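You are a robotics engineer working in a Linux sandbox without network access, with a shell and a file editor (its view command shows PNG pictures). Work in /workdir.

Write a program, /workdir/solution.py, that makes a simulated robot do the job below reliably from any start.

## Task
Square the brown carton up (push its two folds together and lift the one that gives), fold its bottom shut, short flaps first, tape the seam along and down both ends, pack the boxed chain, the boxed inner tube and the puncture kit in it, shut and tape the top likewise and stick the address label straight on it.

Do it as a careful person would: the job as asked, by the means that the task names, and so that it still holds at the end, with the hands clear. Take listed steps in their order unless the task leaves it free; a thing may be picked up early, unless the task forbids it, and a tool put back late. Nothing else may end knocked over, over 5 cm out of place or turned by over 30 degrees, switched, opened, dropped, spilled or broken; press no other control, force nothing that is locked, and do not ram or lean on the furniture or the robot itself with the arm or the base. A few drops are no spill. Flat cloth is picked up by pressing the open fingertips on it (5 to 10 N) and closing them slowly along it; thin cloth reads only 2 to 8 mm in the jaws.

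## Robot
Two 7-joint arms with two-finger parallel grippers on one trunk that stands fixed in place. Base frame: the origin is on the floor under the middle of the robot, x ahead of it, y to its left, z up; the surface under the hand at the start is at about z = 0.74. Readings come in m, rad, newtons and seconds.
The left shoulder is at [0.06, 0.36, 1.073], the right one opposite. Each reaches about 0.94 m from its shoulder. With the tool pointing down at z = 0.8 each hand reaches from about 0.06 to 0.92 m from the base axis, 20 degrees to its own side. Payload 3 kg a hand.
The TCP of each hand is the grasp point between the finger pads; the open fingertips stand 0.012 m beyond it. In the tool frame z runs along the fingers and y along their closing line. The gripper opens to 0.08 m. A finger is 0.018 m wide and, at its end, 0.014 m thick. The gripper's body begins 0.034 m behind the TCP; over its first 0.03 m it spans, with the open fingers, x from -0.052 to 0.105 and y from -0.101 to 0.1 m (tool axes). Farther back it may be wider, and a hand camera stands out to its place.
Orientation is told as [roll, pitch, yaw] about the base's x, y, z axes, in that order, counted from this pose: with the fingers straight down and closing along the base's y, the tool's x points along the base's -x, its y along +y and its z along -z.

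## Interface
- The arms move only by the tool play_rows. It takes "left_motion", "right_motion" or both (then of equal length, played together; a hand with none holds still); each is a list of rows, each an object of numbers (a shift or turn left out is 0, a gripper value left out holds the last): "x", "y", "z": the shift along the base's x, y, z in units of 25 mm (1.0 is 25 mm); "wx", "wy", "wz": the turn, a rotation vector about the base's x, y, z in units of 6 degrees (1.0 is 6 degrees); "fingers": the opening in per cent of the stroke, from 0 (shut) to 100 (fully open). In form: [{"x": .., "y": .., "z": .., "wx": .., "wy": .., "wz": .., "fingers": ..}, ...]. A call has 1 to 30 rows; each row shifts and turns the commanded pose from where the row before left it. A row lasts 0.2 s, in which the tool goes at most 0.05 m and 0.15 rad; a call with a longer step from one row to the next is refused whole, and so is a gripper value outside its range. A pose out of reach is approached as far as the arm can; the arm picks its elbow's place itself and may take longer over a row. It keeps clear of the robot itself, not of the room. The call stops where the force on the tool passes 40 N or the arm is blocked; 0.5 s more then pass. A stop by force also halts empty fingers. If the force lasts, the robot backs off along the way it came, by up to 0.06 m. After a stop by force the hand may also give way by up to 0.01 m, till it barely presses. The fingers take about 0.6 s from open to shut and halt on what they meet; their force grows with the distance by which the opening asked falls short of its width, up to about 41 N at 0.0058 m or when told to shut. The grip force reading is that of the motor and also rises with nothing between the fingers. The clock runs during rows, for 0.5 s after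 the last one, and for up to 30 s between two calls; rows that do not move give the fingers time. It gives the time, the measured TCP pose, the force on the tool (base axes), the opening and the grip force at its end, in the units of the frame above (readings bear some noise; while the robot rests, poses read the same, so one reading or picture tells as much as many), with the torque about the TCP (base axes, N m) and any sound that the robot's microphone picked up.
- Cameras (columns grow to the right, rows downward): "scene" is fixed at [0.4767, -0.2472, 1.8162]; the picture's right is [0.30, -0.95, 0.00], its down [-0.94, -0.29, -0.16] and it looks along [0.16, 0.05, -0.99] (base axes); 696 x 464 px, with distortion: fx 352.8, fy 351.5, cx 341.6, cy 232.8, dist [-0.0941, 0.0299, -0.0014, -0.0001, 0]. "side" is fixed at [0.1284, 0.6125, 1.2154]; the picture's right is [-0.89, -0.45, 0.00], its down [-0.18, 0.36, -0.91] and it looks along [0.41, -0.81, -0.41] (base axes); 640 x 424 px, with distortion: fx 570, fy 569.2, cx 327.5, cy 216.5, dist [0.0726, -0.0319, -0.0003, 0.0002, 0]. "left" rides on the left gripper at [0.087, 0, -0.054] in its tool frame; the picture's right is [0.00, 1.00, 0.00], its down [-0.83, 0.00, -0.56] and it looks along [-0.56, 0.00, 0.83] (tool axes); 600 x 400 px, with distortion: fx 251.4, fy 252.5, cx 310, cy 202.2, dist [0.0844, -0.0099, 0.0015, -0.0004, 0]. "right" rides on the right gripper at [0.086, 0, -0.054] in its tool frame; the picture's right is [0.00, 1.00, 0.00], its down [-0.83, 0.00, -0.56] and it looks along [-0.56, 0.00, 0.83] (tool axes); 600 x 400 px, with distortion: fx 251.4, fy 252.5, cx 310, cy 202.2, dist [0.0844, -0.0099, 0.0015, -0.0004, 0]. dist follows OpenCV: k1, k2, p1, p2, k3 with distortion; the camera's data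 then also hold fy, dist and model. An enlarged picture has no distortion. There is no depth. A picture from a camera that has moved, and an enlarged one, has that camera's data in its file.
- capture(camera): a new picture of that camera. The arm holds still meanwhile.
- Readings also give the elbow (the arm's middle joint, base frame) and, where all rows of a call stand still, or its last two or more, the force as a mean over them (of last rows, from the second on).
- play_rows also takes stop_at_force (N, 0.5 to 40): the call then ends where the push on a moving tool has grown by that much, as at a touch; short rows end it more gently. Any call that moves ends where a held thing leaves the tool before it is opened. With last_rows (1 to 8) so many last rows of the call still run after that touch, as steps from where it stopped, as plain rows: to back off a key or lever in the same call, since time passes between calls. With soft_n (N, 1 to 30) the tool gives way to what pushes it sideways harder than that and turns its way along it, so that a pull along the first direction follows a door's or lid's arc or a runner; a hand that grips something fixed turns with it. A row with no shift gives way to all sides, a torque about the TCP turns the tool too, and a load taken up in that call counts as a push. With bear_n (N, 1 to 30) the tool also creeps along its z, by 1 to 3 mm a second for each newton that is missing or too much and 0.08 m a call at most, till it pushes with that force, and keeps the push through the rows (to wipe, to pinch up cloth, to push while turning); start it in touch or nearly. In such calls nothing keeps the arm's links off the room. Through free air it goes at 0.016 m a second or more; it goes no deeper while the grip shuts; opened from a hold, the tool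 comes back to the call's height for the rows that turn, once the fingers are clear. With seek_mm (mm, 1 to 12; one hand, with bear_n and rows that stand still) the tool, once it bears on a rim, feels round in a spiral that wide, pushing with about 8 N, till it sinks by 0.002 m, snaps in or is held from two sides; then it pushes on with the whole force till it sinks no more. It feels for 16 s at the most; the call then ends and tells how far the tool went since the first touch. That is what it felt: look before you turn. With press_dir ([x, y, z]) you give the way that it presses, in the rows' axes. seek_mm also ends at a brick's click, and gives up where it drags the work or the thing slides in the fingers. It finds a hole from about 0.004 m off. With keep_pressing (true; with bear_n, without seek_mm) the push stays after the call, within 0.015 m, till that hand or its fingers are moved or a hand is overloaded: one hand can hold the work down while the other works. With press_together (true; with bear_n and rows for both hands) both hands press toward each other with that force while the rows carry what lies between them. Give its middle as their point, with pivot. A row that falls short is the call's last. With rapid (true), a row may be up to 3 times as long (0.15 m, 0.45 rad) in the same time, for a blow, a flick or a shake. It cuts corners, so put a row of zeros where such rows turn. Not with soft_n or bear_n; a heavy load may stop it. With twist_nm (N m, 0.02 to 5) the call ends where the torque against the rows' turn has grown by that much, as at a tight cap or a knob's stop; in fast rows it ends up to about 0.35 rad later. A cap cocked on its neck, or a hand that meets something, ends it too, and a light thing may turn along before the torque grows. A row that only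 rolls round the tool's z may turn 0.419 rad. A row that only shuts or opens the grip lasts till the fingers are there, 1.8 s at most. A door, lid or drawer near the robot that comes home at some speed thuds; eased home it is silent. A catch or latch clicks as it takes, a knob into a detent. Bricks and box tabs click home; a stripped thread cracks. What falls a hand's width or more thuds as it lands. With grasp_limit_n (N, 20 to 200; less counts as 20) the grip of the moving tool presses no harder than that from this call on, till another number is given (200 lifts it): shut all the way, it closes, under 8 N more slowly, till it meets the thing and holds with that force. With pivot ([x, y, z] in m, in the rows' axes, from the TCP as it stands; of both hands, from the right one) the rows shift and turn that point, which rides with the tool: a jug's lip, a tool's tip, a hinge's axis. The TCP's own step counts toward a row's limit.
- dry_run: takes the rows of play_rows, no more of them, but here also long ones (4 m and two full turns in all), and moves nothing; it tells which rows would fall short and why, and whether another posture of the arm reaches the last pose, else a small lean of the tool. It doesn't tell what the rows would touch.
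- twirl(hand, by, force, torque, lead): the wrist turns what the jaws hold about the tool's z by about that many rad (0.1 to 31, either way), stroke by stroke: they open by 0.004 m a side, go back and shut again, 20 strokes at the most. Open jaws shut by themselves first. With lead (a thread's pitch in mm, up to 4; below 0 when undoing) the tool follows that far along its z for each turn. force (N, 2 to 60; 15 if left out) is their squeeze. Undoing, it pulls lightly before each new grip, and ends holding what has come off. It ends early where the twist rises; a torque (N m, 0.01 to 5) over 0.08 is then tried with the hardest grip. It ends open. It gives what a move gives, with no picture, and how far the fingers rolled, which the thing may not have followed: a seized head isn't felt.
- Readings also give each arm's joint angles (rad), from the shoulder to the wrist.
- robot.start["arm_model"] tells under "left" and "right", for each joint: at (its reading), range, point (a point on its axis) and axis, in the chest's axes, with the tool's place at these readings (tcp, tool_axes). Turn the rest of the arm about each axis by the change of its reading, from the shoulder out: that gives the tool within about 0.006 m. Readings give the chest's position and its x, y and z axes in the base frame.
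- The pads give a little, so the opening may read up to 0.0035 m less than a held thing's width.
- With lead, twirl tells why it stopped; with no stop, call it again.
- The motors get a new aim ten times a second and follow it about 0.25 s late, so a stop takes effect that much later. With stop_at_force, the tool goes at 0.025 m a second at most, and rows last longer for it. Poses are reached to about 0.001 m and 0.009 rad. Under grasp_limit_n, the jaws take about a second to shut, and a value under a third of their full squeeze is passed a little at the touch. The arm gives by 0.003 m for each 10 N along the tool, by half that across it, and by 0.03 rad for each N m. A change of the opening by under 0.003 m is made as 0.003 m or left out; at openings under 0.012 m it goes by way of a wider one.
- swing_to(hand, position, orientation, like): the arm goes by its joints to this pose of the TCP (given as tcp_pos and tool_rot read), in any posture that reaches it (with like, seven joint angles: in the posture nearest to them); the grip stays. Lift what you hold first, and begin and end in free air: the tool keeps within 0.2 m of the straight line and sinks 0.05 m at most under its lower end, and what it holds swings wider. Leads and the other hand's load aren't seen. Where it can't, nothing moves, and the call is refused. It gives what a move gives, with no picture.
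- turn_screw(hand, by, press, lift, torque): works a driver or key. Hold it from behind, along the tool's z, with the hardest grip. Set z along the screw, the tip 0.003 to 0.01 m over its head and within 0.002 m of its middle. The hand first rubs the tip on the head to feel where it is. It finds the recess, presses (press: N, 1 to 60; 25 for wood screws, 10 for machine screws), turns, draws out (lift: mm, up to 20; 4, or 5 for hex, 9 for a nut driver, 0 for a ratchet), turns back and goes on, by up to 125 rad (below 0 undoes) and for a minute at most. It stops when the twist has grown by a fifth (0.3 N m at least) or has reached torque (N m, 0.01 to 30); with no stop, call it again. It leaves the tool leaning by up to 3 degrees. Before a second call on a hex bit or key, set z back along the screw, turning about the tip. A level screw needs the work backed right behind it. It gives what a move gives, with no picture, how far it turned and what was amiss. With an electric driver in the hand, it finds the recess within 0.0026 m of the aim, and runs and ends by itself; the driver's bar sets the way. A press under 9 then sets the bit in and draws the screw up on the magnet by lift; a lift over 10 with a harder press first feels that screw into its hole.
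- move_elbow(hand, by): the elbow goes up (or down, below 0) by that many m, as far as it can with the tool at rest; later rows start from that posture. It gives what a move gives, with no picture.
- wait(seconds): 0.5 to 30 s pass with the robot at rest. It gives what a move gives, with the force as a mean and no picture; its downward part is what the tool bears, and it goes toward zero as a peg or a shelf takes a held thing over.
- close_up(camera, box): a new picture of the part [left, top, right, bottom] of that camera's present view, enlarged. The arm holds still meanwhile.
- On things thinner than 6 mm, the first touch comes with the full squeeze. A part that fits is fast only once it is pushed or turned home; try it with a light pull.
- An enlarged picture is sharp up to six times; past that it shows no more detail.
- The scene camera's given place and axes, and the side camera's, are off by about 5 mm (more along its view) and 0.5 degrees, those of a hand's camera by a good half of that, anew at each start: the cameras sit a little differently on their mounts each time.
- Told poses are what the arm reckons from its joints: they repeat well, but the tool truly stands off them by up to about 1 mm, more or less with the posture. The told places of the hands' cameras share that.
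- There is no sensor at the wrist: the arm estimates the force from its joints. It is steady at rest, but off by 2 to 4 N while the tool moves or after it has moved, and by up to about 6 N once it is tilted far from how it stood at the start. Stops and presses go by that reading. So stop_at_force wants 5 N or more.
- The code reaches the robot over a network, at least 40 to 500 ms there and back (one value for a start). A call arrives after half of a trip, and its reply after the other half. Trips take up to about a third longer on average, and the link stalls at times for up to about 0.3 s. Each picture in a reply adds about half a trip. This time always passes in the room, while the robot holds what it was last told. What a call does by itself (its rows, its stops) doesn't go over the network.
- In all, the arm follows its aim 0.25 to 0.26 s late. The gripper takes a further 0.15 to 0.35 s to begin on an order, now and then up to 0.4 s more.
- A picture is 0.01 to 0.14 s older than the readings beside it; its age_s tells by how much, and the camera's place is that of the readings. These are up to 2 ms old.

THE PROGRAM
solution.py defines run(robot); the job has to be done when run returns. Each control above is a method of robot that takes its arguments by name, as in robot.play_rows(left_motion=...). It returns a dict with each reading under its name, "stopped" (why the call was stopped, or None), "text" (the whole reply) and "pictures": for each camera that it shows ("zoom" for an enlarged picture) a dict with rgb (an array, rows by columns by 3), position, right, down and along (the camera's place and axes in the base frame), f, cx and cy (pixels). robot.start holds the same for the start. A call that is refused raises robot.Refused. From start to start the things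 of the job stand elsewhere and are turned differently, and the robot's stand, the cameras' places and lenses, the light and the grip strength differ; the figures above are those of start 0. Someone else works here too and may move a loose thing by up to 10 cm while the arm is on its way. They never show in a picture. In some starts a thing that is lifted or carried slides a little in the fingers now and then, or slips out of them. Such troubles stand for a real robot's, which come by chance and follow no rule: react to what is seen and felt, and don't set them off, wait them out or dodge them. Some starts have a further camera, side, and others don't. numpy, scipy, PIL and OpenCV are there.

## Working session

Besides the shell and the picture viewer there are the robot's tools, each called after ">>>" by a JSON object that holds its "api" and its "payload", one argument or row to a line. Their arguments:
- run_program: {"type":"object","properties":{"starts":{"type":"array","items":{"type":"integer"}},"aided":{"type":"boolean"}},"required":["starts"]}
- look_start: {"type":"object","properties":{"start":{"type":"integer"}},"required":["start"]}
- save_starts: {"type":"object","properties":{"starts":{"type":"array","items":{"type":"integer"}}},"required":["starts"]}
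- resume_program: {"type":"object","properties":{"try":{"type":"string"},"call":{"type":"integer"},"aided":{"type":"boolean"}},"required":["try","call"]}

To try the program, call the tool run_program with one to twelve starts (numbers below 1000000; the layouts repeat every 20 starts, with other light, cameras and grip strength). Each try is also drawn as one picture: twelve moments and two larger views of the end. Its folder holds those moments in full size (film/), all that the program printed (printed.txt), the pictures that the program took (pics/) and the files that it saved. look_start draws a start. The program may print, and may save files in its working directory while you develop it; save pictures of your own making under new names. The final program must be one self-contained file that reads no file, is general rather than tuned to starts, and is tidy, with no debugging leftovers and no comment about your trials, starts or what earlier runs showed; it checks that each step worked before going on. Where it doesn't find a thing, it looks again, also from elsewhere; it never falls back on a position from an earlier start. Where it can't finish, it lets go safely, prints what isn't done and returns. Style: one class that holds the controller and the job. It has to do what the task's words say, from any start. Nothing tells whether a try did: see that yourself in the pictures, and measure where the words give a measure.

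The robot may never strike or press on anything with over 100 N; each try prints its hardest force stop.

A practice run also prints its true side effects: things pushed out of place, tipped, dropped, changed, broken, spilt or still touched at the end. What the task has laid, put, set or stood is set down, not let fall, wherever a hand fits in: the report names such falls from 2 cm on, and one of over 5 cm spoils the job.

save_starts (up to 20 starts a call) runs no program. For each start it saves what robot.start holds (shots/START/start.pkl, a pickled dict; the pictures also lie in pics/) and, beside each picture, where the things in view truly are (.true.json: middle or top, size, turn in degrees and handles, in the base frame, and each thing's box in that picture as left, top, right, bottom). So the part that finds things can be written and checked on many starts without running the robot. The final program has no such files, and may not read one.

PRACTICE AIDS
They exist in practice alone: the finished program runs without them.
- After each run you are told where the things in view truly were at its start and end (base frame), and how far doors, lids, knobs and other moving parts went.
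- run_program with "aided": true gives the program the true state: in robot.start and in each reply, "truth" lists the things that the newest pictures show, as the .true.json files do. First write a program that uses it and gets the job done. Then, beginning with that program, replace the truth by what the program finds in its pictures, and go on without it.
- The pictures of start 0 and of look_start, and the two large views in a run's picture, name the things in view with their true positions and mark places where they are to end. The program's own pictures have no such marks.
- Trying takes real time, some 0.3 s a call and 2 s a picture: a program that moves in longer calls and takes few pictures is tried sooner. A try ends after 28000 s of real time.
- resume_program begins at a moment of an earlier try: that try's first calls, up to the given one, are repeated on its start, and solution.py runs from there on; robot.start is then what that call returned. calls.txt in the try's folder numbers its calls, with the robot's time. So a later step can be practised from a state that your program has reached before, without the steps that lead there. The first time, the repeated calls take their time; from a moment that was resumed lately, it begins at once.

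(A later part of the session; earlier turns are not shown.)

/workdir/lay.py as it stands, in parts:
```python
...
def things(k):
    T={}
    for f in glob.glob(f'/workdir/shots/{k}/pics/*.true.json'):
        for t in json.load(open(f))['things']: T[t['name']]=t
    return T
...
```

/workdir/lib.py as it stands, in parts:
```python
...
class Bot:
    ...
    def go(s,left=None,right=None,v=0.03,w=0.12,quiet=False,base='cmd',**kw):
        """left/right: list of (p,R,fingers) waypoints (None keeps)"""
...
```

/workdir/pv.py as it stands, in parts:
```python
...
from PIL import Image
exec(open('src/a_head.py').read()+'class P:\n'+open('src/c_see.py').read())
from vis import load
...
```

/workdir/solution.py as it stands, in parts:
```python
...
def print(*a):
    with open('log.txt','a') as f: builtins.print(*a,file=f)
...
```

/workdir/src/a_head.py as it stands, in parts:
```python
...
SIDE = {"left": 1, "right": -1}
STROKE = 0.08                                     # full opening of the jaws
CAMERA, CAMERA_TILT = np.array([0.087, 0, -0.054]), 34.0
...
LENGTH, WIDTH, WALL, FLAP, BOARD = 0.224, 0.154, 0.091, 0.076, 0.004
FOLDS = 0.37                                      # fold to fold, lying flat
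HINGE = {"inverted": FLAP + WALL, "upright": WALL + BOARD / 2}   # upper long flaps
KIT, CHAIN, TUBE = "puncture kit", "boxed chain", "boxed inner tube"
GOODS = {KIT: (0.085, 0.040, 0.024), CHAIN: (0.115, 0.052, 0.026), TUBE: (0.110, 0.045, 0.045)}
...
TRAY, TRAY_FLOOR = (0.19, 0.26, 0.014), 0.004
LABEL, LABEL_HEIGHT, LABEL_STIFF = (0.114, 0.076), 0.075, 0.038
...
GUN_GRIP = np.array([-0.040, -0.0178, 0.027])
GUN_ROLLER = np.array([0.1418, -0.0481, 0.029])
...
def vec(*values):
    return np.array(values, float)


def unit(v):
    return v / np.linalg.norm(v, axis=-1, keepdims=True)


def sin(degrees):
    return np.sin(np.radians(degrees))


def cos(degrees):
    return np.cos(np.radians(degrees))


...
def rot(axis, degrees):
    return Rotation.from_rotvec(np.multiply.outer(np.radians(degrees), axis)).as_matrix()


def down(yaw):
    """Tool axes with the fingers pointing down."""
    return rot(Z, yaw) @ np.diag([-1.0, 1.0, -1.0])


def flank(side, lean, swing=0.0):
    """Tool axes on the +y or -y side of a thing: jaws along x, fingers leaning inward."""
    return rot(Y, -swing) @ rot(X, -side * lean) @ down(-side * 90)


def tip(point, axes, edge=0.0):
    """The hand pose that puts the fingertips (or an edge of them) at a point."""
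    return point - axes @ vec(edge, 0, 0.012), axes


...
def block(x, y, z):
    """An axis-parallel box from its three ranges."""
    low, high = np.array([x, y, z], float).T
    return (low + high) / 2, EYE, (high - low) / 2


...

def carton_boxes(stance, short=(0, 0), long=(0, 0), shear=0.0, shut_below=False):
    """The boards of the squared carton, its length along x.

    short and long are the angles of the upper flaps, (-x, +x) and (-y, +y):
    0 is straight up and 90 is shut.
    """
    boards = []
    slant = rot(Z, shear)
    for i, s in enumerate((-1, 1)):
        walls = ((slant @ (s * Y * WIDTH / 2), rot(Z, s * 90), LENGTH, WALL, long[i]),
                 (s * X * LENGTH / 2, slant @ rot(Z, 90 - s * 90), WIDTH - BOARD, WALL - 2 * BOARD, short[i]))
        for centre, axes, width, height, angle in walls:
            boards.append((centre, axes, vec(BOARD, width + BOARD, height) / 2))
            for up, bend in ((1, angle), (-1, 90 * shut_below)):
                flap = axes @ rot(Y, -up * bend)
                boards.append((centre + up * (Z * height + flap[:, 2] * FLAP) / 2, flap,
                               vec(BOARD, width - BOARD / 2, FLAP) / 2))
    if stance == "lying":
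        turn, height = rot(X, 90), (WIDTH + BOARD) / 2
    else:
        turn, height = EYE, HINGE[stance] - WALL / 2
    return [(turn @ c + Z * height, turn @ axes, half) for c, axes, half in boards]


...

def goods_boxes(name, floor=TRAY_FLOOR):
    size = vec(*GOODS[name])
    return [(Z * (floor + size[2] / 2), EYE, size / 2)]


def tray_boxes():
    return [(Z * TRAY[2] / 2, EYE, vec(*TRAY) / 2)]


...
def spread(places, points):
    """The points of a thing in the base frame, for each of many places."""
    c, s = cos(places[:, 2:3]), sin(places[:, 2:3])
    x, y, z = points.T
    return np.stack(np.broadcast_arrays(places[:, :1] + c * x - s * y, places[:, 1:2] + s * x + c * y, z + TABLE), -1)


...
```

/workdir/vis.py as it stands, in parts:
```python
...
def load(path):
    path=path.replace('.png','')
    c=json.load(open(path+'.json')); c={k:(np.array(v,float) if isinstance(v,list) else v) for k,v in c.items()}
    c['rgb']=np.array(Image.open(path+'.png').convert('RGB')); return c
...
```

View /workdir/v/a.png

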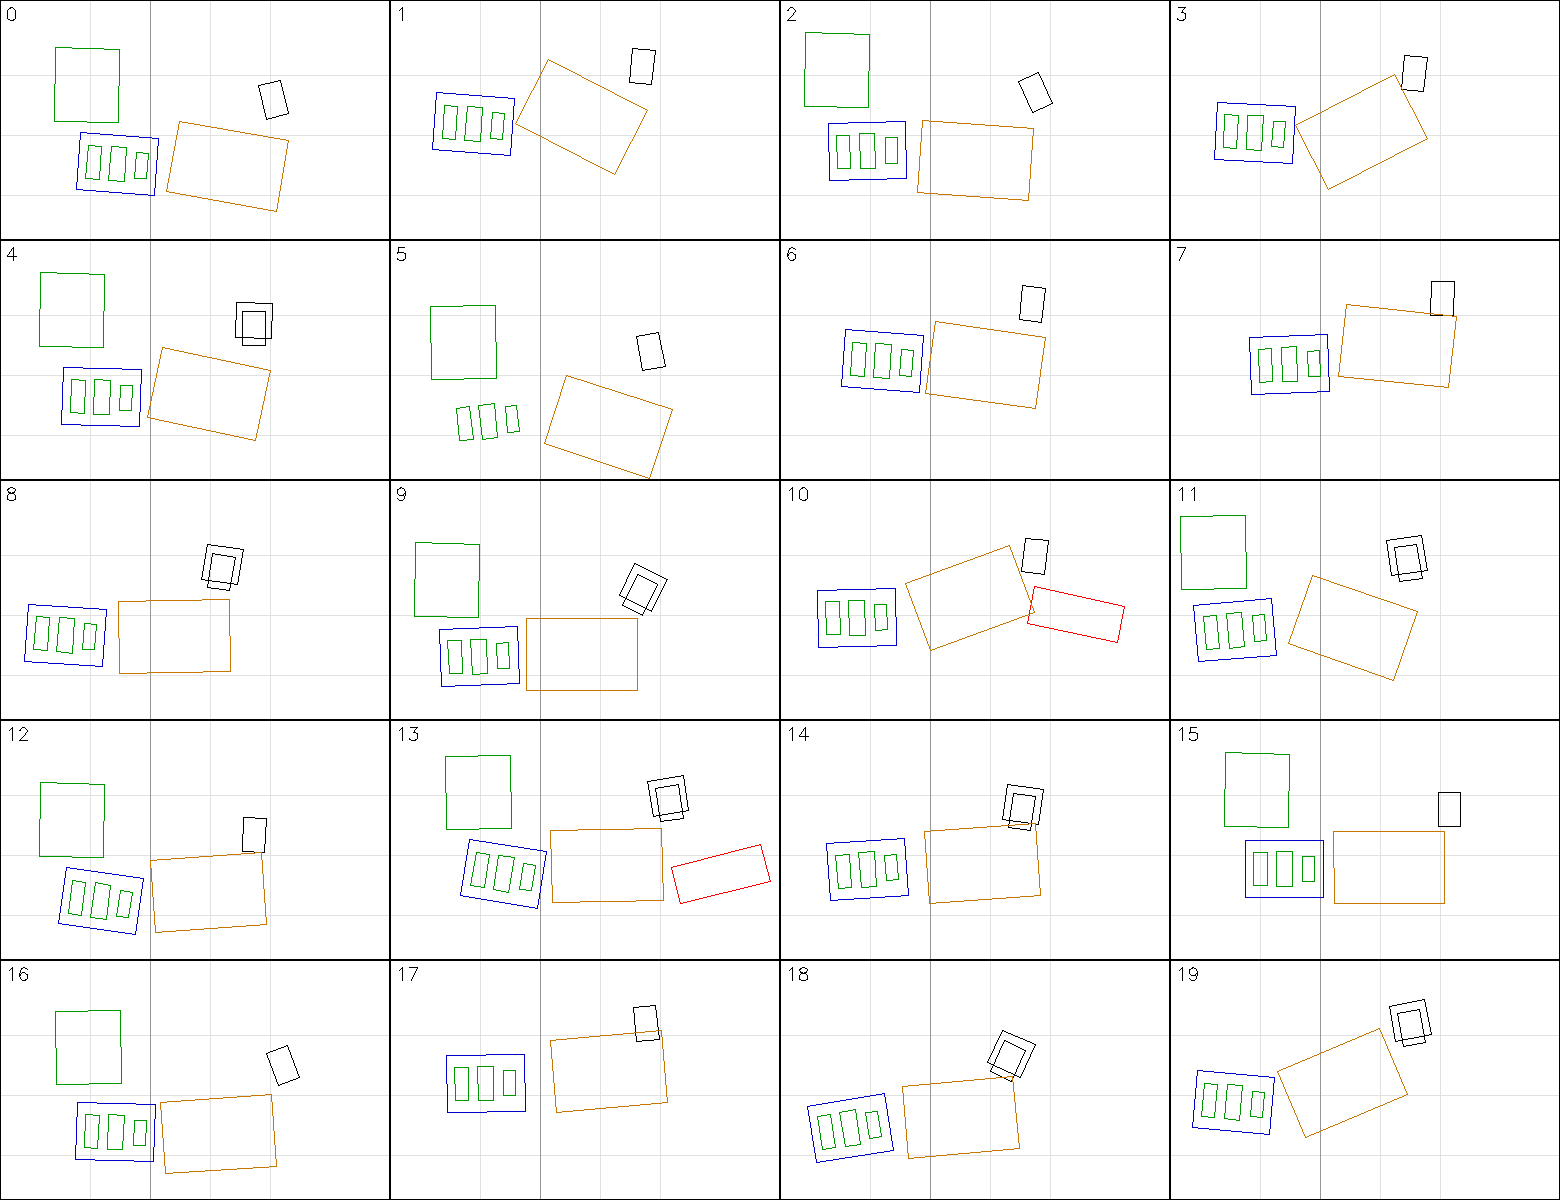

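```bash
cd /workdir; python3 - <<'E'
from lay import *
for k in (0,14):
    T=things(k)
    for n,t in T.items(): print(k,{a:b for a,b in t.items() if a not in('box',)})
    break
E
sed -n '/^def run/,$p' runs/044_start0/solution.py; for n in 028 029 030; do echo "## $n"; sed -n '/^def run/,$p' runs/${n}_start14/solution.py | cut -c1-220; done
```

```text
0 {'name': 'brown carton', 'centre': [0.511, -0.184, 0.742], 'size': [0.22, 0.091, 0.004], 'yaw': -100.0, 'tilt': 0, 'foot_top_z': [0.74, 0.745]}
0 {'name': 'boxed chain', 'centre': [0.505, 0.109, 0.757], 'size': [0.115, 0.052, 0.026], 'yaw': -4.0, 'tilt': 0, 'foot_top_z': [0.744, 0.77]}
0 {'name': 'brown carton inside', 'top': [0.472, -0.177, 0.819], 'size': [0.208, 0.138], 'yaw': -100.0}
0 {'name': 'boxed inner tube', 'centre': [0.51, 0.189, 0.766], 'size': [0.11, 0.045, 0.045], 'yaw': -4.0, 'tilt': 0, 'foot_top_z': [0.744, 0.789]}
0 {'name': 'puncture kit', 'centre': [0.499, 0.03, 0.756], 'size': [0.085, 0.04, 0.024], 'yaw': -4.0, 'tilt': 0, 'foot_top_z': [0.744, 0.768]}
0 {'name': 'address label', 'centre': [0.719, -0.411, 0.815], 'size': [0.076, 0.114, 0.0], 'yaw': -76.0, 'tilt': 0, 'foot_top_z': [0.814, 0.816]}
0 {'name': 'brown carton back bottom flap', 'centre': [0.402, -0.316, 0.751], 'handles': [[0.366, -0.346, 0.75]], 'moves': 'turns', 'axis': [-0.18, -0.98, -0.01], 'pivot': [0.439, -0.323, 0.751], 'now': 0.0, 'shut_open': [90.0, 0.0]}
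0 {'name': 'brown carton right bottom flap', 'centre': [0.399, -0.352, 0.744], 'handles': [[0.374, -0.323, 0.743]], 'moves': 'turns', 'axis': [0.18, 0.98, -0.03], 'pivot': [0.437, -0.358, 0.744], 'now': -0.0, 'shut_open': [90.0, 0.0]}
0 {'name': 'brown carton back wall', 'centre': [0.484, -0.331, 0.751], 'moves': 'turns', 'axis': [-0.98, 0.18, 0.0], 'pivot': [0.464, -0.44, 0.748], 'now': 178.0, 'shut_open': [90.0, 0.0]}
0 {'name': 'folded orange t-shirt', 'centre': [0.768, 0.212, 0.75], 'size': [0.215, 0.244, 0.021], 'yaw': -91.0, 'tilt': 0, 'foot_top_z': [0.738, 0.762]}
0 {'name': 'brown carton back top flap', 'centre': [0.567, -0.346, 0.751], 'handles': [[0.596, -0.352, 0.751]], 'moves': 'turns', 'axis': [0.18, 0.98, 0.01], 'pivot': [0.529, -0.34, 0.751], 'now': 0.0, 'shut_open': [90.0, 0.0]}
0 {'name': 'order tray', 'centre': [0.505, 0.109, 0.747], 'size': [0.26, 0.19, 0.014], 'yaw': -94.0, 'tilt': 0, 'foot_top_z': [0.74, 0.754]}
0 {'name': 'brown carton front bottom flap', 'centre': [0.429, -0.169, 0.742], 'handles': [[0.406, -0.128, 0.742]], 'moves': 'turns', 'axis': [0.18, 0.98, 0.01], 'pivot': [0.466, -0.176, 0.742], 'now': 0.0, 'shut_open': [90.0, 0.0]}
0 {'name': 'brown carton left bottom flap', 'centre': [0.439, -0.135, 0.749], 'handles': [[0.405, -0.153, 0.75]], 'moves': 'turns', 'axis': [-0.18, -0.98, 0.03], 'pivot': [0.476, -0.142, 0.749], 'now': 0.0, 'shut_open': [90.0, 0.0]}
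0 {'name': 'brown carton left wall', 'centre': [0.517, -0.149, 0.749], 'moves': 'turns', 'axis': [-0.98, 0.18, 0.0], 'pivot': [0.504, -0.223, 0.749], 'now': 2.0, 'shut_open': [90.0, 0.0]}
def run(robot):
    import pickle
    b=Bot(robot); T=[]
    def view(cam,yaw,tilt):
        R=down(yaw)@rot(Y,tilt); return A(*cam)-R@A(.087,0,-.054),R
    y0=-.13
    W={h:[view((.60,y0+s*.29,1.15),0,34),view((.64,y0+s*.36,1.10),-s*80,34),view((.73,y0+s*.29,1.12),-s*150,15),view((.56,y0+s*.36,1.05),-s*90,0)] for h,s in(('right',-1),('left',1))}
    for i in range(4):
        b.go(left=W['left'][i],right=W['right'][i],v=.045,w=.14,quiet=True)
        for h in('left','right'): b.cap(h); T.append(b.last['truth'])
    pickle.dump((b.truth,T),open('truth.pkl','wb'))
## 028
def run(robot):
    b=Bot(robot); top=.909; c=A(.6045,-.103,0)
    hand,d,n=gunhand(c,10)
    b.go(right=(b.pose('right')[0]+Z*.02,),quiet=True)
    b.go(right=[hand(.06,top+.03,0),hand(.14,top+.03,0),hand(.14,top-.05,0)])
    gst(b,'air')
    b.go(right=hand(.120,top-.05,0),v=.004); gst(b,'press'); b.zoom_at('scene',c+d*.12+Z*.9,.2)
    b.go(right=hand(.120,top-.003,0),v=.006); gst(b,'up')
    b.go(right=[hand(.112+.008*math.cos(a),top-.002+.009*math.sin(a),0) for a in np.radians([30,60,90])],v=.004); gst(b,'corner')
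    b.go(right=hand(.06,top+.007,0),v=.008); gst(b,'top'); b.zoom_at('scene',c+d*.1+Z*.9,.2); b.zoom_at('side',c+d*.1+Z*.9,.2)
    print(b.last['text'])
## 029
def run(robot):
    b=Bot(robot); top=.909; c=A(.6045,-.103,0)
    hand,d,n=gunhand(c,10); b.cmd['right']=hand(.06,top+.007,0)
    b.go(right=hand(.0,top+.008,0),v=.01); gst(b,'mid')
    p,R=b.pose('left')
    b.go(left=(p+Z*.03-d*.02,),v=.01,quiet=True); gst(b,'free')
    Rl=rot(d,-40)@down(-80); side=lambda lat,z:(c+n*lat+Z*z-Rl@A(.009,0,.012),Rl,100)
    b.go(left=[(p+Z*.06-d*.03+n*.17,),side(.17,top+.05),side(.06,top+.02)])
    b.go(left=side(.06,top-.005),v=.006); gst(b,'side')
    b.go(right=[hand(-.05,top+.008,-25),hand(-.108,top+.008,-58)],v=.012,w=.08); gst(b,'near'); b.zoom_at('side',c-d*.1+Z*.9,.3)
    b.go(right=[hand(-.111-.009*math.sin(a),top-.002+.009*math.cos(a),-58) for a in np.radians([30,60,90])],v=.004); gst(b,'corner')
    b.go(right=hand(-.120,top-.055,-58),v=.006); gst(b,'down'); b.zoom_at('side',c-d*.1+Z*.9,.3)
    for psi in(-45,-35,-25):
        b.go(right=hand(-.123-(psi+45)*.0003,top-.055,psi),w=.06); gst(b,psi)
    b.zoom_at('side',c-d*.1+Z*.9,.3)
    b.go(right=hand(-.17,top-.055,-25),v=.006); gst(b,'away'); b.zoom_at('side',c-d*.1+Z*.9,.3)
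## 030
def run(robot):
    b=Bot(robot); top=.909; c=A(.6045,-.103,0)
    hand,d,n=gunhand(c,10); b.cmd['right']=hand(-.108,top+.008,-58)
    b.go(right=[hand(-.113,top+.011,-58),hand(-.124,top+.006,-58),hand(-.128,top-.004,-58),hand(-.125,top-.012,-58)],v=.004); gst(b,'corner')
    b.go(right=hand(-.121,top-.014,-58),v=.004); gst(b,'in')
    b.go(right=hand(-.121,top-.055,-58),v=.006); gst(b,'down')
    for psi in(-45,-35,-25):
        b.go(right=hand(-.123-(psi+45)*.0003,top-.055,psi),w=.06); gst(b,psi)
    b.go(right=hand(-.17,top-.055,-25),v=.006); gst(b,'away')
    b.go(right=[hand(-.17,top+.02,-25),hand(-.12,top+.05,-10,-.2)],quiet=True)
    b.go(left=(b.pose('left')[0]+Z*.05+n*.1,),quiet=True);  gst(b,'off')
    b.zoom_at('scene',c+Z*.9,.4)
    b.go(right=hand(.05,top+.05,-10,-.25),quiet=True); b.zoom_at('side',c+Z*.88,.35)
```

```bash
cd /workdir; python3 - <<'E'
import re
s=open('src/a_head.py').read()
a=s.index('def carton_boxes'); b=s.index('def goods_boxes')
s=s[:a]+'''def carton_boxes(stance, angles=(0, 0, 0, 0, 0)):
    """The boards of the squared carton.

    The angles are those of the upper flaps at -x, +x, -y and +y (0 is straight up,
    90 is shut) and the skew of the walls. Its length is along x, but along y when lying.
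    """
    boards = []
    slant = rot(Z, angles[4])
    for i, s in enumerate((-1, 1)):
        walls = ((slant @ (s * Y * WIDTH / 2), rot(Z, s * 90), LENGTH, WALL, angles[2 + i]),
                 (s * X * LENGTH / 2, slant @ rot(Z, 90 - s * 90), WIDTH - BOARD, WALL - 2 * BOARD, angles[i]))
        for centre, axes, width, height, angle in walls:
            boards.append((centre, axes, vec(BOARD, width + BOARD, height) / 2))
            for up, bend in ((1, angle), (-1, 90 * (stance == "upright"))):
                flap = axes @ rot(Y, -up * bend)
                boards.append((centre + up * (Z * height + flap[:, 2] * FLAP) / 2, flap,
                               vec(BOARD, width - BOARD / 2, FLAP) / 2))
    if stance == "lying":
        turn, height = rot(Z, -90) @ rot(X, 90), (WIDTH * cos(angles[4]) + BOARD) / 2
    else:
        turn, height = EYE, HINGE[stance] - WALL / 2
    return [(turn @ c + Z * height, turn @ axes, half) for c, axes, half in boards]


def flat_boxes():
    """The flat carton; the fold that gives is at -y."""
    boards, fold, slit = [], FOLDS / 2, (LENGTH - WIDTH) / 2
    for start, end, band, z in ((slit, fold, WALL / 2 - BOARD, (BOARD, 0.0105)), (-fold, slit, WALL / 2, (BOARD, 0.0125)),
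                                (-slit, fold, WALL / 2, (0, BOARD)), (-fold, -slit, WALL / 2 - BOARD, (0, BOARD))):
        boards.append(block((-band, band), (start, end), z))
        boards += [block(sorted((s * band, s * (band + FLAP))), (start + 0.0028, end - 0.0028), z) for s in (1, -1)]
    return boards


'''+s[b:]
s=s.replace('''    return [(Z * TRAY[2] / 2, EYE, vec(*TRAY) / 2)]
''','''    x, y, z = TRAY[0] / 2, TRAY[1] / 2, (0, TRAY[2])
    return [box for s in (1, -1) for box in (block(sorted((s * x, s * (x - 0.008))), (-y, y), z),
                                             block((-x, x), sorted((s * y, s * (y - 0.008))), z))]
''')
open('src/a_head.py','w').write(s)
E
cat > src/a_paths.py <<'E'
# A key maps hands to (TCP position, tool axes, opening); a path is a list of keys.

def both(make):
    return {hand: make(side) for hand, side in SIDE.items()}


def raised(key, height):
    return {hand: (position + Z * height, *rest) for hand, (position, *rest) in key.items()}


def lookout(target, bearing, radius=0.25, height=0.28):
    """A hand pose whose camera looks at a point, a little below the fingers."""
    axes = down(bearing - 180) @ rot(Y, 26 - math.degrees(math.atan2(radius, height)))
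    return target + rot(Z, bearing) @ vec(radius, 0, height) - axes @ CAMERA, axes, STROKE


def dragging(height):
    """Fingertips on the walls of the flat carton."""
    return both(lambda s: (*tip(vec(0, s * 0.115, height), flank(s, 8)), 0.048))


def at_folds(left, right, lift=0.0):
    """The fingertips' inner edges at the height of the flat carton's two hinges."""
    spots = {1: vec(0, left, 0.0045), -1: vec(0, right, 0.0095 + lift)}
    return both(lambda s: (*tip(spots[s], flank(s, 8), -0.009), 0.048))


def squaring(fold=FOLDS / 2, span=FOLDS):
    """Paths that start the fold that gives, bend the carton well past square and ease it back."""
    def key(angle, roll, shift):
        squeeze = np.interp(angle, (2, 4, 6, 8, 10, 15, 25, 50), (8, 12, 14, 14, 12, 5, 3, 0)) / 1000
        left = vec(0, fold - shift, 0.0045 + 0.22 * sin(roll))
        diagonal = rot(X, roll) @ vec(0, -0.22 - 0.15 * cos(angle), 0.15 * sin(angle))
        right = left + diagonal + unit(diagonal) * (span - FOLDS - squeeze)
        return {"left": (*tip(left, flank(1, max(8, angle - roll - 45)), -0.009), 0.048),
                "right": (*tip(right, flank(-1, max(8, roll - 40)), -0.009), 0.048)}

    start = [key(a, 0, max(0, a - 10) / 3000) for a in (2, 4, 6, 8, 10, 15, 25)]
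    bend = [key(a, np.interp(a, (25, 50, 90, 135), (0, 5, 22, 47)), np.interp(a, (25, 135), (0.005, 0.11)))
            for a in range(30, 136, 5)]
    ease = [key(a, np.interp(a, (90, 135), (9, 47)), np.interp(a, (90, 135), (0.09, 0.11))) for a in range(130, 89, -5)]
    away = {"left": vec(0, 0.015, 0.02), "right": vec(0, -0.04, 0)}
    return start, bend, ease + [{hand: (p + away[hand], *rest) for hand, (p, *rest) in ease[-1].items()}]


def clamping(centre, half, lean, swing):
    """The fingertips of both hands on the two sides of a thing."""
    return both(lambda s: (*tip(centre + s * half * Y, flank(s, lean, swing), -0.009), 0.056))


def tumbling(size, grip, lean, swing, by, shift=0.0):
    """Paths that come up to a box, squeeze it, turn it a quarter about y, set it down and let go."""
    def key(angle, lift, spare):
        centre = vec(shift * angle / by, 0, (size[2] * cos(angle) + size[0] * abs(sin(angle))) / 2 + lift)
        return clamping(centre + rot(Y, angle) @ grip, size[1] / 2 + spare, lean, swing - angle)

    return ([key(0, 0.02, 0.022), key(0, 0, 0.015)], [key(0, 0, -0.004)],
            [key(a, 0.012, -0.004) for a in np.linspace(0, by, 10)], [key(by, 0, -0.004)], [key(by, 0, 0.022)])


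def standing_up(skew=0.0):
    """The lying carton goes onto its top flaps."""
    return tumbling((2 * FLAP + WALL - 0.002, LENGTH + BOARD, WIDTH + BOARD), vec(0, 0.035 * sin(skew), 0.035), 45, 35, 90)


def turning_over():
    """The carton goes from its top flaps onto one end, and from there onto its bottom."""
    length, width, height = LENGTH + BOARD, WIDTH + BOARD, HINGE["inverted"] + BOARD / 2
    return (tumbling((length, width, height), vec(0, 0, 0.0375), 41, -62, -90),
            tumbling((height, width, length), vec(-0.0095, 0, 0), 41, -65, -90, 0.03))


def short_fold(stance, angle, radius, spare=0.0, yaws=(-90, 90)):
    """One finger of each upright hand on a short flap: the left at -x, the right at +x."""
    def pose(s):
        along, normal = vec(s * sin(angle), 0, cos(angle)), vec(-s * cos(angle), 0, sin(angle))
        point = vec(-s * LENGTH / 2, 0, HINGE[stance] - BOARD) + along * radius + normal * (0.002 + spare)
        return (*tip(point - s * X * np.interp(angle, (90, 105), (0.054, 0.04)), down(yaws[s < 0])), STROKE)

    return both(pose)


def long_fold(stance, angle, radius=0.055, spare=0.0, outward=False):
    """The fingertips of each hand on the outside of a long flap, or on its inside to bend it outward."""
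    def pose(s):
        lean = np.interp(-angle, (0, 40, 90), (22, 15, 8)) if outward else np.interp(angle, (-40, 0), (40, 32))
        axes, hinge = flank(s, lean), vec(0, s * WIDTH / 2, HINGE[stance])
        along, normal = vec(0, -s * sin(angle), cos(angle)), vec(0, s * cos(angle), sin(angle)) * (-1 if outward else 1)
        if angle <= -lean and not outward:
            return hinge + along * 0.075 + normal * 0.002 + axes @ vec(0.009 + spare, 0, 0.003), axes, STROKE
        thickness = 0.009 * (abs(normal @ axes[:, 0]) + abs(normal @ axes[:, 2]))
        return hinge + along * radius + normal * (0.002 + thickness + spare) - axes[:, 2] * 0.003, axes, STROKE

    return both(pose)


def splaying():
    """Paths that bend the long top flaps far outward, and leave them again."""
    arc = ((0, 0.06), (10, 0.06), (20, 0.06), (35, 0.055), (50, 0.055), (65, 0.055), (80, 0.05), (95, 0.05),
           (110, 0.05), (125, 0.05), (135, 0.05))
    return ([long_fold("upright", 0, r, 0.008, True) for r in (0.11, 0.06)]
            + [long_fold("upright", -a, r, 0, True) for a, r in arc],
            [long_fold("upright", -a, 0.05, 0.005, True) for a in (120, 105, 90, 75, 60)])


def scooping(hand):
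    """A hand gets under a splayed long flap and brings it up and over."""
    position, axes, opening = long_fold("upright", -85, spare=0.008)[hand]
    return ([{hand: (position - axes[:, 2] * back + Z * up, axes, opening)} for back, up in ((0.05, 0.06), (0.05, 0), (0, 0))]
            + [{hand: long_fold("upright", a)[hand]} for a in (-80, -65, -50, -40, -25, -10, 0, 15, 30, 45, 60)])


def holding(x, y, height, axes, opening=STROKE):
    """The outer edges of the fingertips at a point."""
    return (*tip(vec(x, y, height), axes, 0.009), opening)


def gun_at(x, height, pitch, y=0.0):
    """The right hand holds the gun on edge, with its roller at a point."""
    axes = rot(Y, pitch) @ np.column_stack([-Z, X, -Y])
    return {"right": (vec(x, y, height) + axes @ (GUN_GRIP - GUN_ROLLER), axes @ down(0), None)}


def taping(top):
    """The gun's paths: beside the far end, up it, to the middle, on to the near end, down it, the cut, away."""
    def path(*stations):
        return [gun_at(x, top + z, pitch) for x, z, pitch in stations]

    return SimpleNamespace(
        near_end=path((0.145, 0.04, 0), (0.14, -0.05, 0)),
        rise=path((0.120, -0.05, 0), (0.120, -0.003, 0), (0.119, 0.0025, 0), (0.116, 0.006, 0), (0.112, 0.007, 0)),
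        first_half=path((0, 0.007, 0)),
        second_half=path((-0.05, 0.008, -25), (-0.108, 0.008, -58)),
        descent=path((-0.113, 0.011, -58), (-0.124, 0.006, -58), (-0.128, -0.004, -58), (-0.125, -0.012, -58),
                     (-0.121, -0.014, -58), (-0.121, -0.055, -58)),
        cut=path((-0.123, -0.055, -45), (-0.126, -0.055, -35), (-0.129, -0.055, -25), (-0.17, -0.055, -25)),
        away=path((-0.17, 0.04, -25)) + [gun_at(-0.12, top + 0.06, -10, -0.2)])


def lowering(name):
    """Where the left hand lets go of a thing in the carton: the flat ones left and right of the tall one."""
    x, roll = {KIT: (0.033, 28), CHAIN: (-0.033, -28), TUBE: (0.002, 0)}[name]
    _, width, height = GOODS[name]
    z = (0.008 if roll else 0.005) + (height - 0.002) * cos(roll) + width / 2 * abs(sin(roll))
    return vec(x, 0, z), rot(Y, -roll) @ down(-90) @ rot(Y, 15)


def grasping(name, floor=TRAY_FLOOR):
    """The left hand round a thing that lies on the table."""
    _, width, height = GOODS[name]
    return Z * (floor + height - 0.002), down(0) @ rot(Y, 15), width + 0.016


def label_hand(point, pitch, opening=None):
    """The right hand with its jaws one above the other, pointing along +x and down."""
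    return {"right": (point, rot(Y, -pitch) @ down(90), opening)}


def peeling(height=LABEL_HEIGHT):
    """The way of the jaws round the label's free end."""
    edge = vec(-LABEL[0] / 2, 0, height)
    return [label_hand(edge + vec(x, 0, z), 45, opening) for x, z, opening in
            ((-0.0177, 0.0297, 0.04), (0.0035, 0.0085, 0.04), (0.0125, 0.0255, 0.04))]


def laying(top):
    """The label's far end touches first; then the hand sinks and lays the rest down."""
    far = vec(0.05, -0.036, top)
    return [label_hand(far + vec(-back, 0, up), pitch) for back, up, pitch in
            ((0.088, 0.12, 35), (0.086, 0.07, 35), (0.094, 0.05, 45), (0.102, 0.022, 55))]


E
cat > ikmap.py <<'E'
import pickle,sys
exec(open('src/a_head.py').read()+open('src/a_paths.py').read())
M=pickle.load(open('shots/14/start.pkl','rb'))['arm_model']
LO,HI=np.array(M['left']['range']).T; LO=LO.copy(); LO[3]=.6
def fk(h,q):
    m=M[h]; n=len(q); R=np.tile(EYE,(n,1,1)); t=np.tile(vec(0,0,1.073),(n,1)); ax=[];pt=[]
    for a,p,d in zip(m['axis'],m['point'],(q-m['at']).T):
        a=unit(vec(*a)); p=vec(*p); ax.append(R@a); pt.append(R@p+t); Q=Rotation.from_rotvec(np.outer(d,a)).as_matrix(); t=t+np.einsum('nij,nj->ni',R,p-Q@p); R=R@Q
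    p=R@vec(*m['tcp'])+t; ax=np.stack(ax,1); pt=np.stack(pt,1)
    return p,R@np.array(m['tool_axes']).T,np.concatenate([np.cross(ax,p[:,None]-pt),ax],2).transpose(0,2,1)
def ik(h,p,R,q,it):
    for i in range(it):
        pp,RR,J=fk(h,q); D=R@RR.transpose(0,2,1)
        e=np.c_[p-pp,Rotation.from_matrix(D).as_rotvec()]
        Ji=J.transpose(0,2,1)@np.linalg.inv(J@J.transpose(0,2,1)+1e-4*np.eye(6)); g=np.exp(-(q-LO)/.3)-np.exp(-(HI-q)/.3)
        dq=np.einsum('nij,nj->ni',Ji,e)+np.einsum('nij,nj->ni',np.eye(7)-Ji@J,g)*.15*(i<it-3); dq*=np.minimum(1,.4/np.maximum(1e-9,abs(dq).max(1)))[:,None]; q=np.clip(q+dq,LO,HI)
    pp,RR,J=fk(h,q); return q,np.linalg.norm(p-pp,axis=1)+.2*Rotation.from_matrix(R@RR.transpose(0,2,1)).magnitude()
def margin(path,places,q0):
    mg=np.full(len(places),9.); who=np.zeros(len(places),'U3')
    for h in SIDE:
        P=[k[h] for k in path if h in k]
        if not P: continue
        q=np.tile(q0[h],(len(places),1)).astype(float)
        for i,w in enumerate(P):
            q,e=ik(h,spread(places,w[0][None])[:,0],rot(Z,places[:,2])@w[1],q,25 if i==0 else 9)
            m=np.minimum(q-LO,HI-q); mm=np.where(e>.003,-e,m.min(1)); b=mm<mg
            who[b]=[h[0]+str(j+1) for j in m.argmin(1)[b]]; mg=np.minimum(mg,mm)
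    return mg,who
def show(tag,path,q0,xs,ys,gs):
    places=np.array([(x,y,g) for x in xs for g in gs for y in ys]); mg,who=margin(path,places,q0)
    print(tag,'cols: heading',gs,'x y',ys)
    for x,m,w in zip(xs,mg.reshape(len(xs),len(gs),-1),who.reshape(len(xs),len(gs),-1)):
        print(f'{x:.2f} '+' | '.join(' '.join((f'{max(0,int(a*100)):2d}{c}' if a>0 else f' -{c}') for a,c in zip(mm,ww)) for mm,ww in zip(m,w)))
FL={h:[0,.6,.3,1.9,.5,.9,-1.6] for h in SIDE}
if __name__=='__main__':
    s=squaring(); show('open',[at_folds(.19,-.19)]+s[1][::5]+s[2][::4],FL,[.40,.45,.5,.55,.6,.65,.7],[-.28,-.2,-.12,-.04],[-20,0,20])
    t=standing_up(); show('turn1',t[2][::2]+t[4],FL,[.40,.45,.5,.55,.6,.65,.7],[-.28,-.2,-.12,-.04],[-20,-10,0,10,20])
    a,b=turning_over(); show('flips',a[0][:1]+a[2][::3]+b[2][::-3]+b[2][::3]+b[4],FL,[.44,.48,.52,.56,.6,.63,.66],[-.24,-.16,-.08,0],[-25,-15,-5,5,15])
    for top in(.169,.095):
        t=taping(top); show('tape',t.near_end+t.first_half+t.second_half+t.descent[-1:]+t.cut[-1:]+t.away,{'right':[0,.6,.15,1.64,1.7,1.26,.87]},[.48,.52,.56,.6,.63,.66,.69],[-.24,-.16,-.08,0],[-25,-15,-5,5,15])
    show('lefthold',[{'left':holding(-.06,0,.169,rot(Y,-30)@down(0))}],{'left':[.6,.3,0,2,-.4,.7,.6]},[.48,.56,.63,.69],[-.24,-.16,-.08,0],[-25,-15,-5,5,15])
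    show('side',[{'left':holding(0,.06,.095,flank(1,40))}]+scooping('left')[:3]+scooping('right')[:3],FL,[.48,.56,.63,.69],[-.24,-.16,-.08,0],[-25,-15,-5,5,15])
    show('short',[short_fold('upright',0,.14,.02),short_fold('upright',135,.04)],FL,[.48,.56,.63,.69],[-.24,-.16,-.08,0],[-25,-15,-5,5,15])
    show('pack',[{'left':(lowering(n)[0]+Z*z,lowering(n)[1])} for n in GOODS for z in(.2,0)],FL,[.48,.56,.63,.69],[-.24,-.16,-.08,0],[-25,-15,-5,5,15])
    show('lay',laying(.095),{'right':[-0.15,0.61,0.21,1.97,-2.39,0.3,0.87]},[.48,.56,.63,.69],[-.24,-.16,-.08,0],[-25,-15,-5,5,15])
    show('peel',peeling()+[raised(peeling()[-1],.15)],{'right':[-0.15,0.61,0.21,1.97,-2.39,0.3,0.87]},[.62,.7,.78,.86],[-.44,-.36,-.28,-.2],[-27,-12,0,12,27])
E
time python3 ikmap.py
```

```text
open cols: heading [-20, 0, 20] x y [-0.28, -0.2, -0.12, -0.04]
0.40  -r4  -r4  1r4  5r4 | 14r4 13r4 14r4 19r4 | 12l6  -l6 32l5 25l4
0.45 12r4  7r4  8r4 14r4 | 30r4 28r4 29r4 33r4 | 21l6  8l6 44l5 33l4
0.50 27r4 22r4 23r4 28r4 | 45r4 44r4 44r4 49r4 | 32l6 18l6 10l6 43l4
0.55 42r4 38r4 38r4 43r4 | 62r4 61r4 61r4 65r4 | 43l6 33l6 20l6 56l4
0.60 54l4 54r4 54r4 59r4 | 73l2 78r4 78r4 82r4 | 55l6 48l6 45l6 57l6
0.65  -l4 55l4 70l2 76r4 | 64l2 76l2 85l2 93l2 | 67l6 60l6 59l6 65l6
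0.70  -l4  -l4 45l4 64l2 | 32l4 65l2 75l2 83l2 | 64l2 72l6 71l6 74l6
turn1 cols: heading [-20, -10, 0, 10, 20] x y [-0.28, -0.2, -0.12, -0.04]
0.40  -r4  -r4  -r4  -r5 |  -l6  1r4  1r4  4l7 |  -l6  6l5  -l7  -l7 |  -l6  -l5  -l5  -l5 |  -l6  -l6  -l5  -l5
0.45 10r7  6r4  4r7  -r7 |  0l6 11r7  7r7  -r7 |  -l6  -l6  2l7  0l7 |  -l6  -l6  -l5  -l7 |  -l6  -l6  -l5  -l5
0.50  -l4  7r7  -r7  -r7 | 11l6 10l6  7r7  -r7 |  -l6  -l6  9l7  6l7 |  -l6  -l6  6l7  -l7 |  -l6  -l6  -l6  -l5
0.55  -l2  -l4  -l4  -r7 |  2l4 17r7 10r7  5r7 |  3l6  -l6  1l6 12l7 |  -l6  -l6  -l6  5l7 |  -l6  -l6  -l6  2l7
0.60  -l2  -l2  -l2  -l4 |  -l4  -l4 14r7 11r7 | 14l6 10l6 11l6 19l7 |  -r4  -l6  -l6 12l7 |  -r2  -r4  -r4  -r4
0.65  -l2  -l2  -l2  -l2 |  -l2  -l2  -l4  -l4 |  -l4  -l4 23l6 31l6 |  -r2  -r2  -r4  -r4 |  -r2  -r2  -r2  -r2
0.70  -l2  -l4  -l4  -l4 |  -l2  -l2  -l2  -l2 |  -r2  -l4  -l4  -l4 |  -r2  -r2  -r2  -r2 |  -r4  -r4  -r4  -r4
flips cols: heading [-25, -15, -5, 5, 15] x y [-0.24, -0.16, -0.08, 0]
0.44  -r4  -r7  -r5  -r5 |  -l6  6r4  0r7  -r5 | 10r4 11r4 13l7  7r7 |  0l5  -l5  -l7  7l7 |  -l5  -l5  -l5  -l5
0.48  -l4  3r7  -r5  -r5 | 11l6 17r7  9r7  -r5 |  -l6 19l7 19l7 11r7 |  -l6  8l5  4l7 11l7 |  5l5  -l5  -l5  -l5
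0.52  -l4  -l4  -r5  -r5 | 22l4 23r7 11r7  -r7 |  1l6 25l7 25l7 17r7 |  -l6 20l7 12l7 17l7 |  -l6  -l5  -l5  -l7
0.56  -l2  -l2  -l4  -r5 |  -l4 23l4 15r7  8r7 | 14l6 33l7 31l7 23r7 |  -l6 27l7 19l7 23l7 |  -l6  7l5  8l5  8l7
0.60  -l3  -l3  -l2  -l2 |  -l2  -l4  1l4 16r7 |  -l4 17l6 37r7 29r7 |  9l6  -l6 26l7 29l7 |  1l6  -l6 20l5 16l7
0.63  -l2  -l4  -l4  -l2 |  -l2  -l2  -l4  -l4 |  -l4  -l4 33l4 34r7 | 20l6  4l6 30l7 34l7 |  -r4  -r4  -r4  -r4
0.66  -l2  -l4  -l4  -l4 |  -l2  -l2  -l2  -l2 |  -l2  -l4  -l4 14l4 |  -l4 15r4 23r4 14r4 |  -r2  -r2  -r2  -r2
tape cols: heading [-25, -15, -5, 5, 15] x y [-0.24, -0.16, -0.08, 0]
0.48  -r5  -r4  -r2  -r5 |  -r1  -r3  -r4  -r4 |  -r2  -r1  -r4  1r4 |  -r4  -r4  -r4  -r4 | 12r4  -r4  -r4  -r4
0.52  -r2  -r4  -r4  -r5 |  -r1  -r4  -r4  0r4 |  -r4  -r4  -r4  8r4 |  3r4  -r4  -r4  5r4 | 22r4 11r4  7r4 11r4
0.56  -r4  -r4  -r4  -r5 |  -r4  -r4  6r4 11r4 |  -r4  -r4  2r4 17r4 | 14r4  6r4  6r4 16r4 | 32r4 22r4 19r4 23r4
0.60  -r4  8r4  7r4  -r5 |  -r4  3r4 16r4 23r4 |  9r4  6r4 13r4 27r4 | 24r4 18r4 19r4 27r4 | 43r4 34r4 31r4 20r4
0.63  5r4 16r4 16r4  3r5 |  7r4 12r4 23r4 31r4 | 18r4 16r4 22r4 34r4 | 33r4 27r4 27r4 29r4 |  8r4 11r4  -r4  -r4
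0.66 15r4 24r4 22r5  9r5 | 17r4 21r4 31r4 39r5 | 26r4 25r4 30r4 38r4 |  9r4 16r4  7r4  -r4 |  -r4  -r4  -r4  -r4
0.69 24r4 32r4 28r5 15r5 | 26r4 29r4 39r4 45r5 | 15r4 24r4 19r4  -r4 |  -r4  -r4  -r4  -r4 |  -r4  -r4  -r4  -r4
tape cols: heading [-25, -15, -5, 5, 15] x y [-0.24, -0.16, -0.08, 0]
0.48  -r3  -r4  -r2  -r5 |  -r3  -r2  -r4  -r4 |  -r4  -r4  -r4  2r4 |  -r4  -r4  -r4  1r4 | 15r4  4r4  0r4  6r4
0.52  -r4  -r4  -r2  -r5 |  -r4  -r4  -r4  -r4 |  -r4  -r4  -r4 12r4 |  7r4  0r4  1r4 11r4 | 25r4 15r4 12r4 16r4
0.56  -r4  -r4  -r4  -r4 |  -r4  -r4  9r4  6r4 |  3r4  0r4  7r4 21r4 | 18r4 11r4 12r4 21r4 | 36r4 26r4 23r4 27r4
0.60  1r4  7r4  2r4  0r5 |  4r4  8r4 19r4 19r4 | 14r4 12r4 18r4 30r4 | 29r4 23r4 24r4 31r4 | 43r4 38r4 35r4 20r4
0.63 10r4 16r4 11r4  6r5 | 13r4 16r4 27r4 28r4 | 22r4 21r4 26r4 38r4 | 37r4 31r4 32r4 29r4 |  7r4 11r4  -r4  -r4
0.66 19r4 25r4 20r4 12r5 | 22r4 25r4 35r4 37r4 | 31r4 30r4 35r4 38r4 |  9r4 16r4  7r4  -r4 |  -r4  -r4  -r4  -r4
0.69 28r4 34r4 30r4 18r5 | 30r4 34r4 43r4 45r4 | 15r4 24r4 19r4  -r4 |  -r4  -r4  -r4  -r4 |  -r4  -r4  -r4  -r4
lefthold cols: heading [-25, -15, -5, 5, 15] x y [-0.24, -0.16, -0.08, 0]
0.48 82l7 76l7 63l4 48l4 | 66l7 60l7 54l7 49l7 | 53l7 47l7 41l7 38l7 | 42l7 36l7 31l7 27l7 | 33l7 27l7 22l7 18l7
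0.56 94l6 81l6 70l6 59l6 | 85l7 81l7 78l7 65l4 | 69l7 65l7 62l7 58l7 | 57l7 52l7 49l7 45l7 | 46l7 42l7 38l7 35l7
0.63 98l6 84l6 72l6 61l6 | 94l4 94l6 82l6 70l6 | 84l7 82l7 81l7 82l7 | 70l7 67l7 65l7 65l7 | 54l4 55l7 53l7 52l7
0.69 79l4 89l6 77l6 67l6 | 72l4 98l6 85l6 74l6 | 61l4 96l7 96l6 83l6 | 44l4 80l7 79l7 81l7 | 15l4 67l7 65l7 66l7
side cols: heading [-25, -15, -5, 5, 15] x y [-0.24, -0.16, -0.08, 0]
0.48 18r4 10r4  9r4 16r4 | 34r4 26r4 23r4 26r4 | 51r4 42r4 38r4 39r4 | 54l6 57l4 46l4 39l4 | 12l6 10l6 36l4 26l4
0.56 40r4 34r4 33r4 39r4 | 57r4 49r4 46r4 49r4 | 74r4 66r4 62r4 63r4 | 73l6 77l4 68l4 62l4 | 42l6 55l6 56l4 49l4
0.63 39l4 54r4 54r4 58r4 | 64l4 70r4 67r4 69r4 | 77l2 88r4 84r4 85r4 | 83l2 90l6 89l4 85l4 | 64l6 69l6 75l4 69l4
0.69  -l4 10l4 36l4 46l4 | 11l4 57l4 77l2 82l2 | 46l4 76l4 87l2 94l2 | 64l4 83l2 93l2 95r2 | 67r4 79r4 85r2 82r2
short cols: heading [-25, -15, -5, 5, 15] x y [-0.24, -0.16, -0.08, 0]
0.48 77r4 71l4 49l4 30l4 | 80r4 78l4 55l4 35l4 | 83r4 88l4 63l4 42l4 | 85r4 94r4 73l4 50l4 | 85r4 96r4 84l4 60l4
0.56 97l2 86l4 65l4 47l4 | 95l2 93r4 70l4 51l4 | 91l2 85r4 70r4 44r4 | 86l4 80r4 61r4 26r4 | 73l4 76r4 54r4  6r4
0.63 66r4 59r4 45r4 13r4 | 56r4 45r4 22r4  -r4 | 48r4 32r4  -r4  -r4 | 43r4 20r4  -r4  -r4 | 42r4 13r4  -r4  -r4
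0.69  -r4  -r4  -r4  -r4 |  -r4  -r4  -r4  -r4 |  -r4  -r4  -r4  -r4 |  -r4  -r4  -r4  -r4 |  -l4  -r4  -r4  -r2
pack cols: heading [-25, -15, -5, 5, 15] x y [-0.24, -0.16, -0.08, 0]
0.48  -l4 49l4 88l2 77l4 |  -l4 47l4 87l2 81l4 |  -l4 48l4 87l2 85l4 |  -l4 52l4 87l2 89l4 |  -l4 57l4 88l2 94l4
0.56  -l2  -l4 55l4 75l6 |  -l2  -l4 51l4 87l4 |  -l2  -l4 49l4 85l4 |  -l2  -l4 50l4 84l4 |  -l2  -l4 54l4 86l4
0.63  -l2  -l2  -l4 54l4 |  -l2  -l2  -l4 47l4 |  -l5  -l5  -l4 43l4 |  -l2  -l2  -l4 42l4 |  -l2  -l2  -l4 43l4
0.69  -l2  -l2  -l2  -l4 |  -l5  -l2  -l2  -l4 |  -l5  -l2  -l2  -l4 |  -l2  -l2  -l2  -l4 |  -l2  -l2  -l2  -l4
lay cols: heading [-25, -15, -5, 5, 15] x y [-0.24, -0.16, -0.08, 0]
0.48 13r4 25r4 42r4 62r4 | 12r4 22r4 36r4 55r4 | 14r4 21r4 34r4 51r4 |  -r5 22r4 34r4 48r4 |  -r5  -r5 21r5 45r5
0.56 37r4 47r4 61r4 80r4 | 37r4 44r4 57r4 73r4 | 20r5 44r4 54r4 69r4 |  -r5 17r5 42r5 64r5 |  -r5  -r5 13r5 36r5
0.63 58r4 66r4 80r4 98r4 | 50r5 64r4 75r4 91r4 | 20r5 44r5 67r5 87r4 |  -r5 15r5 38r5 61r5 |  -r5  -r5 10r5 31r5
0.69 76r4 84r4 97r4 111r2 | 52r5 74r5 93r4 107r4 | 22r5 45r5 68r5 89r5 |  2r5 16r5 38r5 61r5 |  2r5  1r5 13r5 31r5
peel cols: heading [-27, -12, 0, 12, 27] x y [-0.44, -0.36, -0.28, -0.2]
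0.62 44r5 53r4 56r4 65r4 |  6r5 25r5 48r5 60r4 | 13r5  5r5 18r5 40r5 | 25r5 16r5 11r5 14r5 |  7r6 23r6 25r5 19r5
0.70 60r5 77r4 81r4 89r4 | 24r5 39r5 59r5 79r5 | 22r5 19r5 30r5 49r5 | 23r6 26r5 22r5 26r5 |  2r6 12r6 22r6 30r5
0.78 82r6 95r6 105r6 101r2 | 43r5 59r5 77r5 94r6 | 35r5 36r5 47r5 67r5 |  9r6 17r6 36r5 42r5 |  -r6  -r6  7r6 11r6
0.86 82r6 89r2 88r2 83r2 | 59r6 71r6 81r6 85r2 |  -r6 52r6 62r6 73r6 |  -r6  -r6  -r6 48r6 |  -r6  -r6  -r6  -r6
real	0m2.798s
user	0m2.740s
sys	0m0.097s
```

```bash
cd /workdir; cp runs/044_start0/solution.py solution.py
```

```text
(no output)
```

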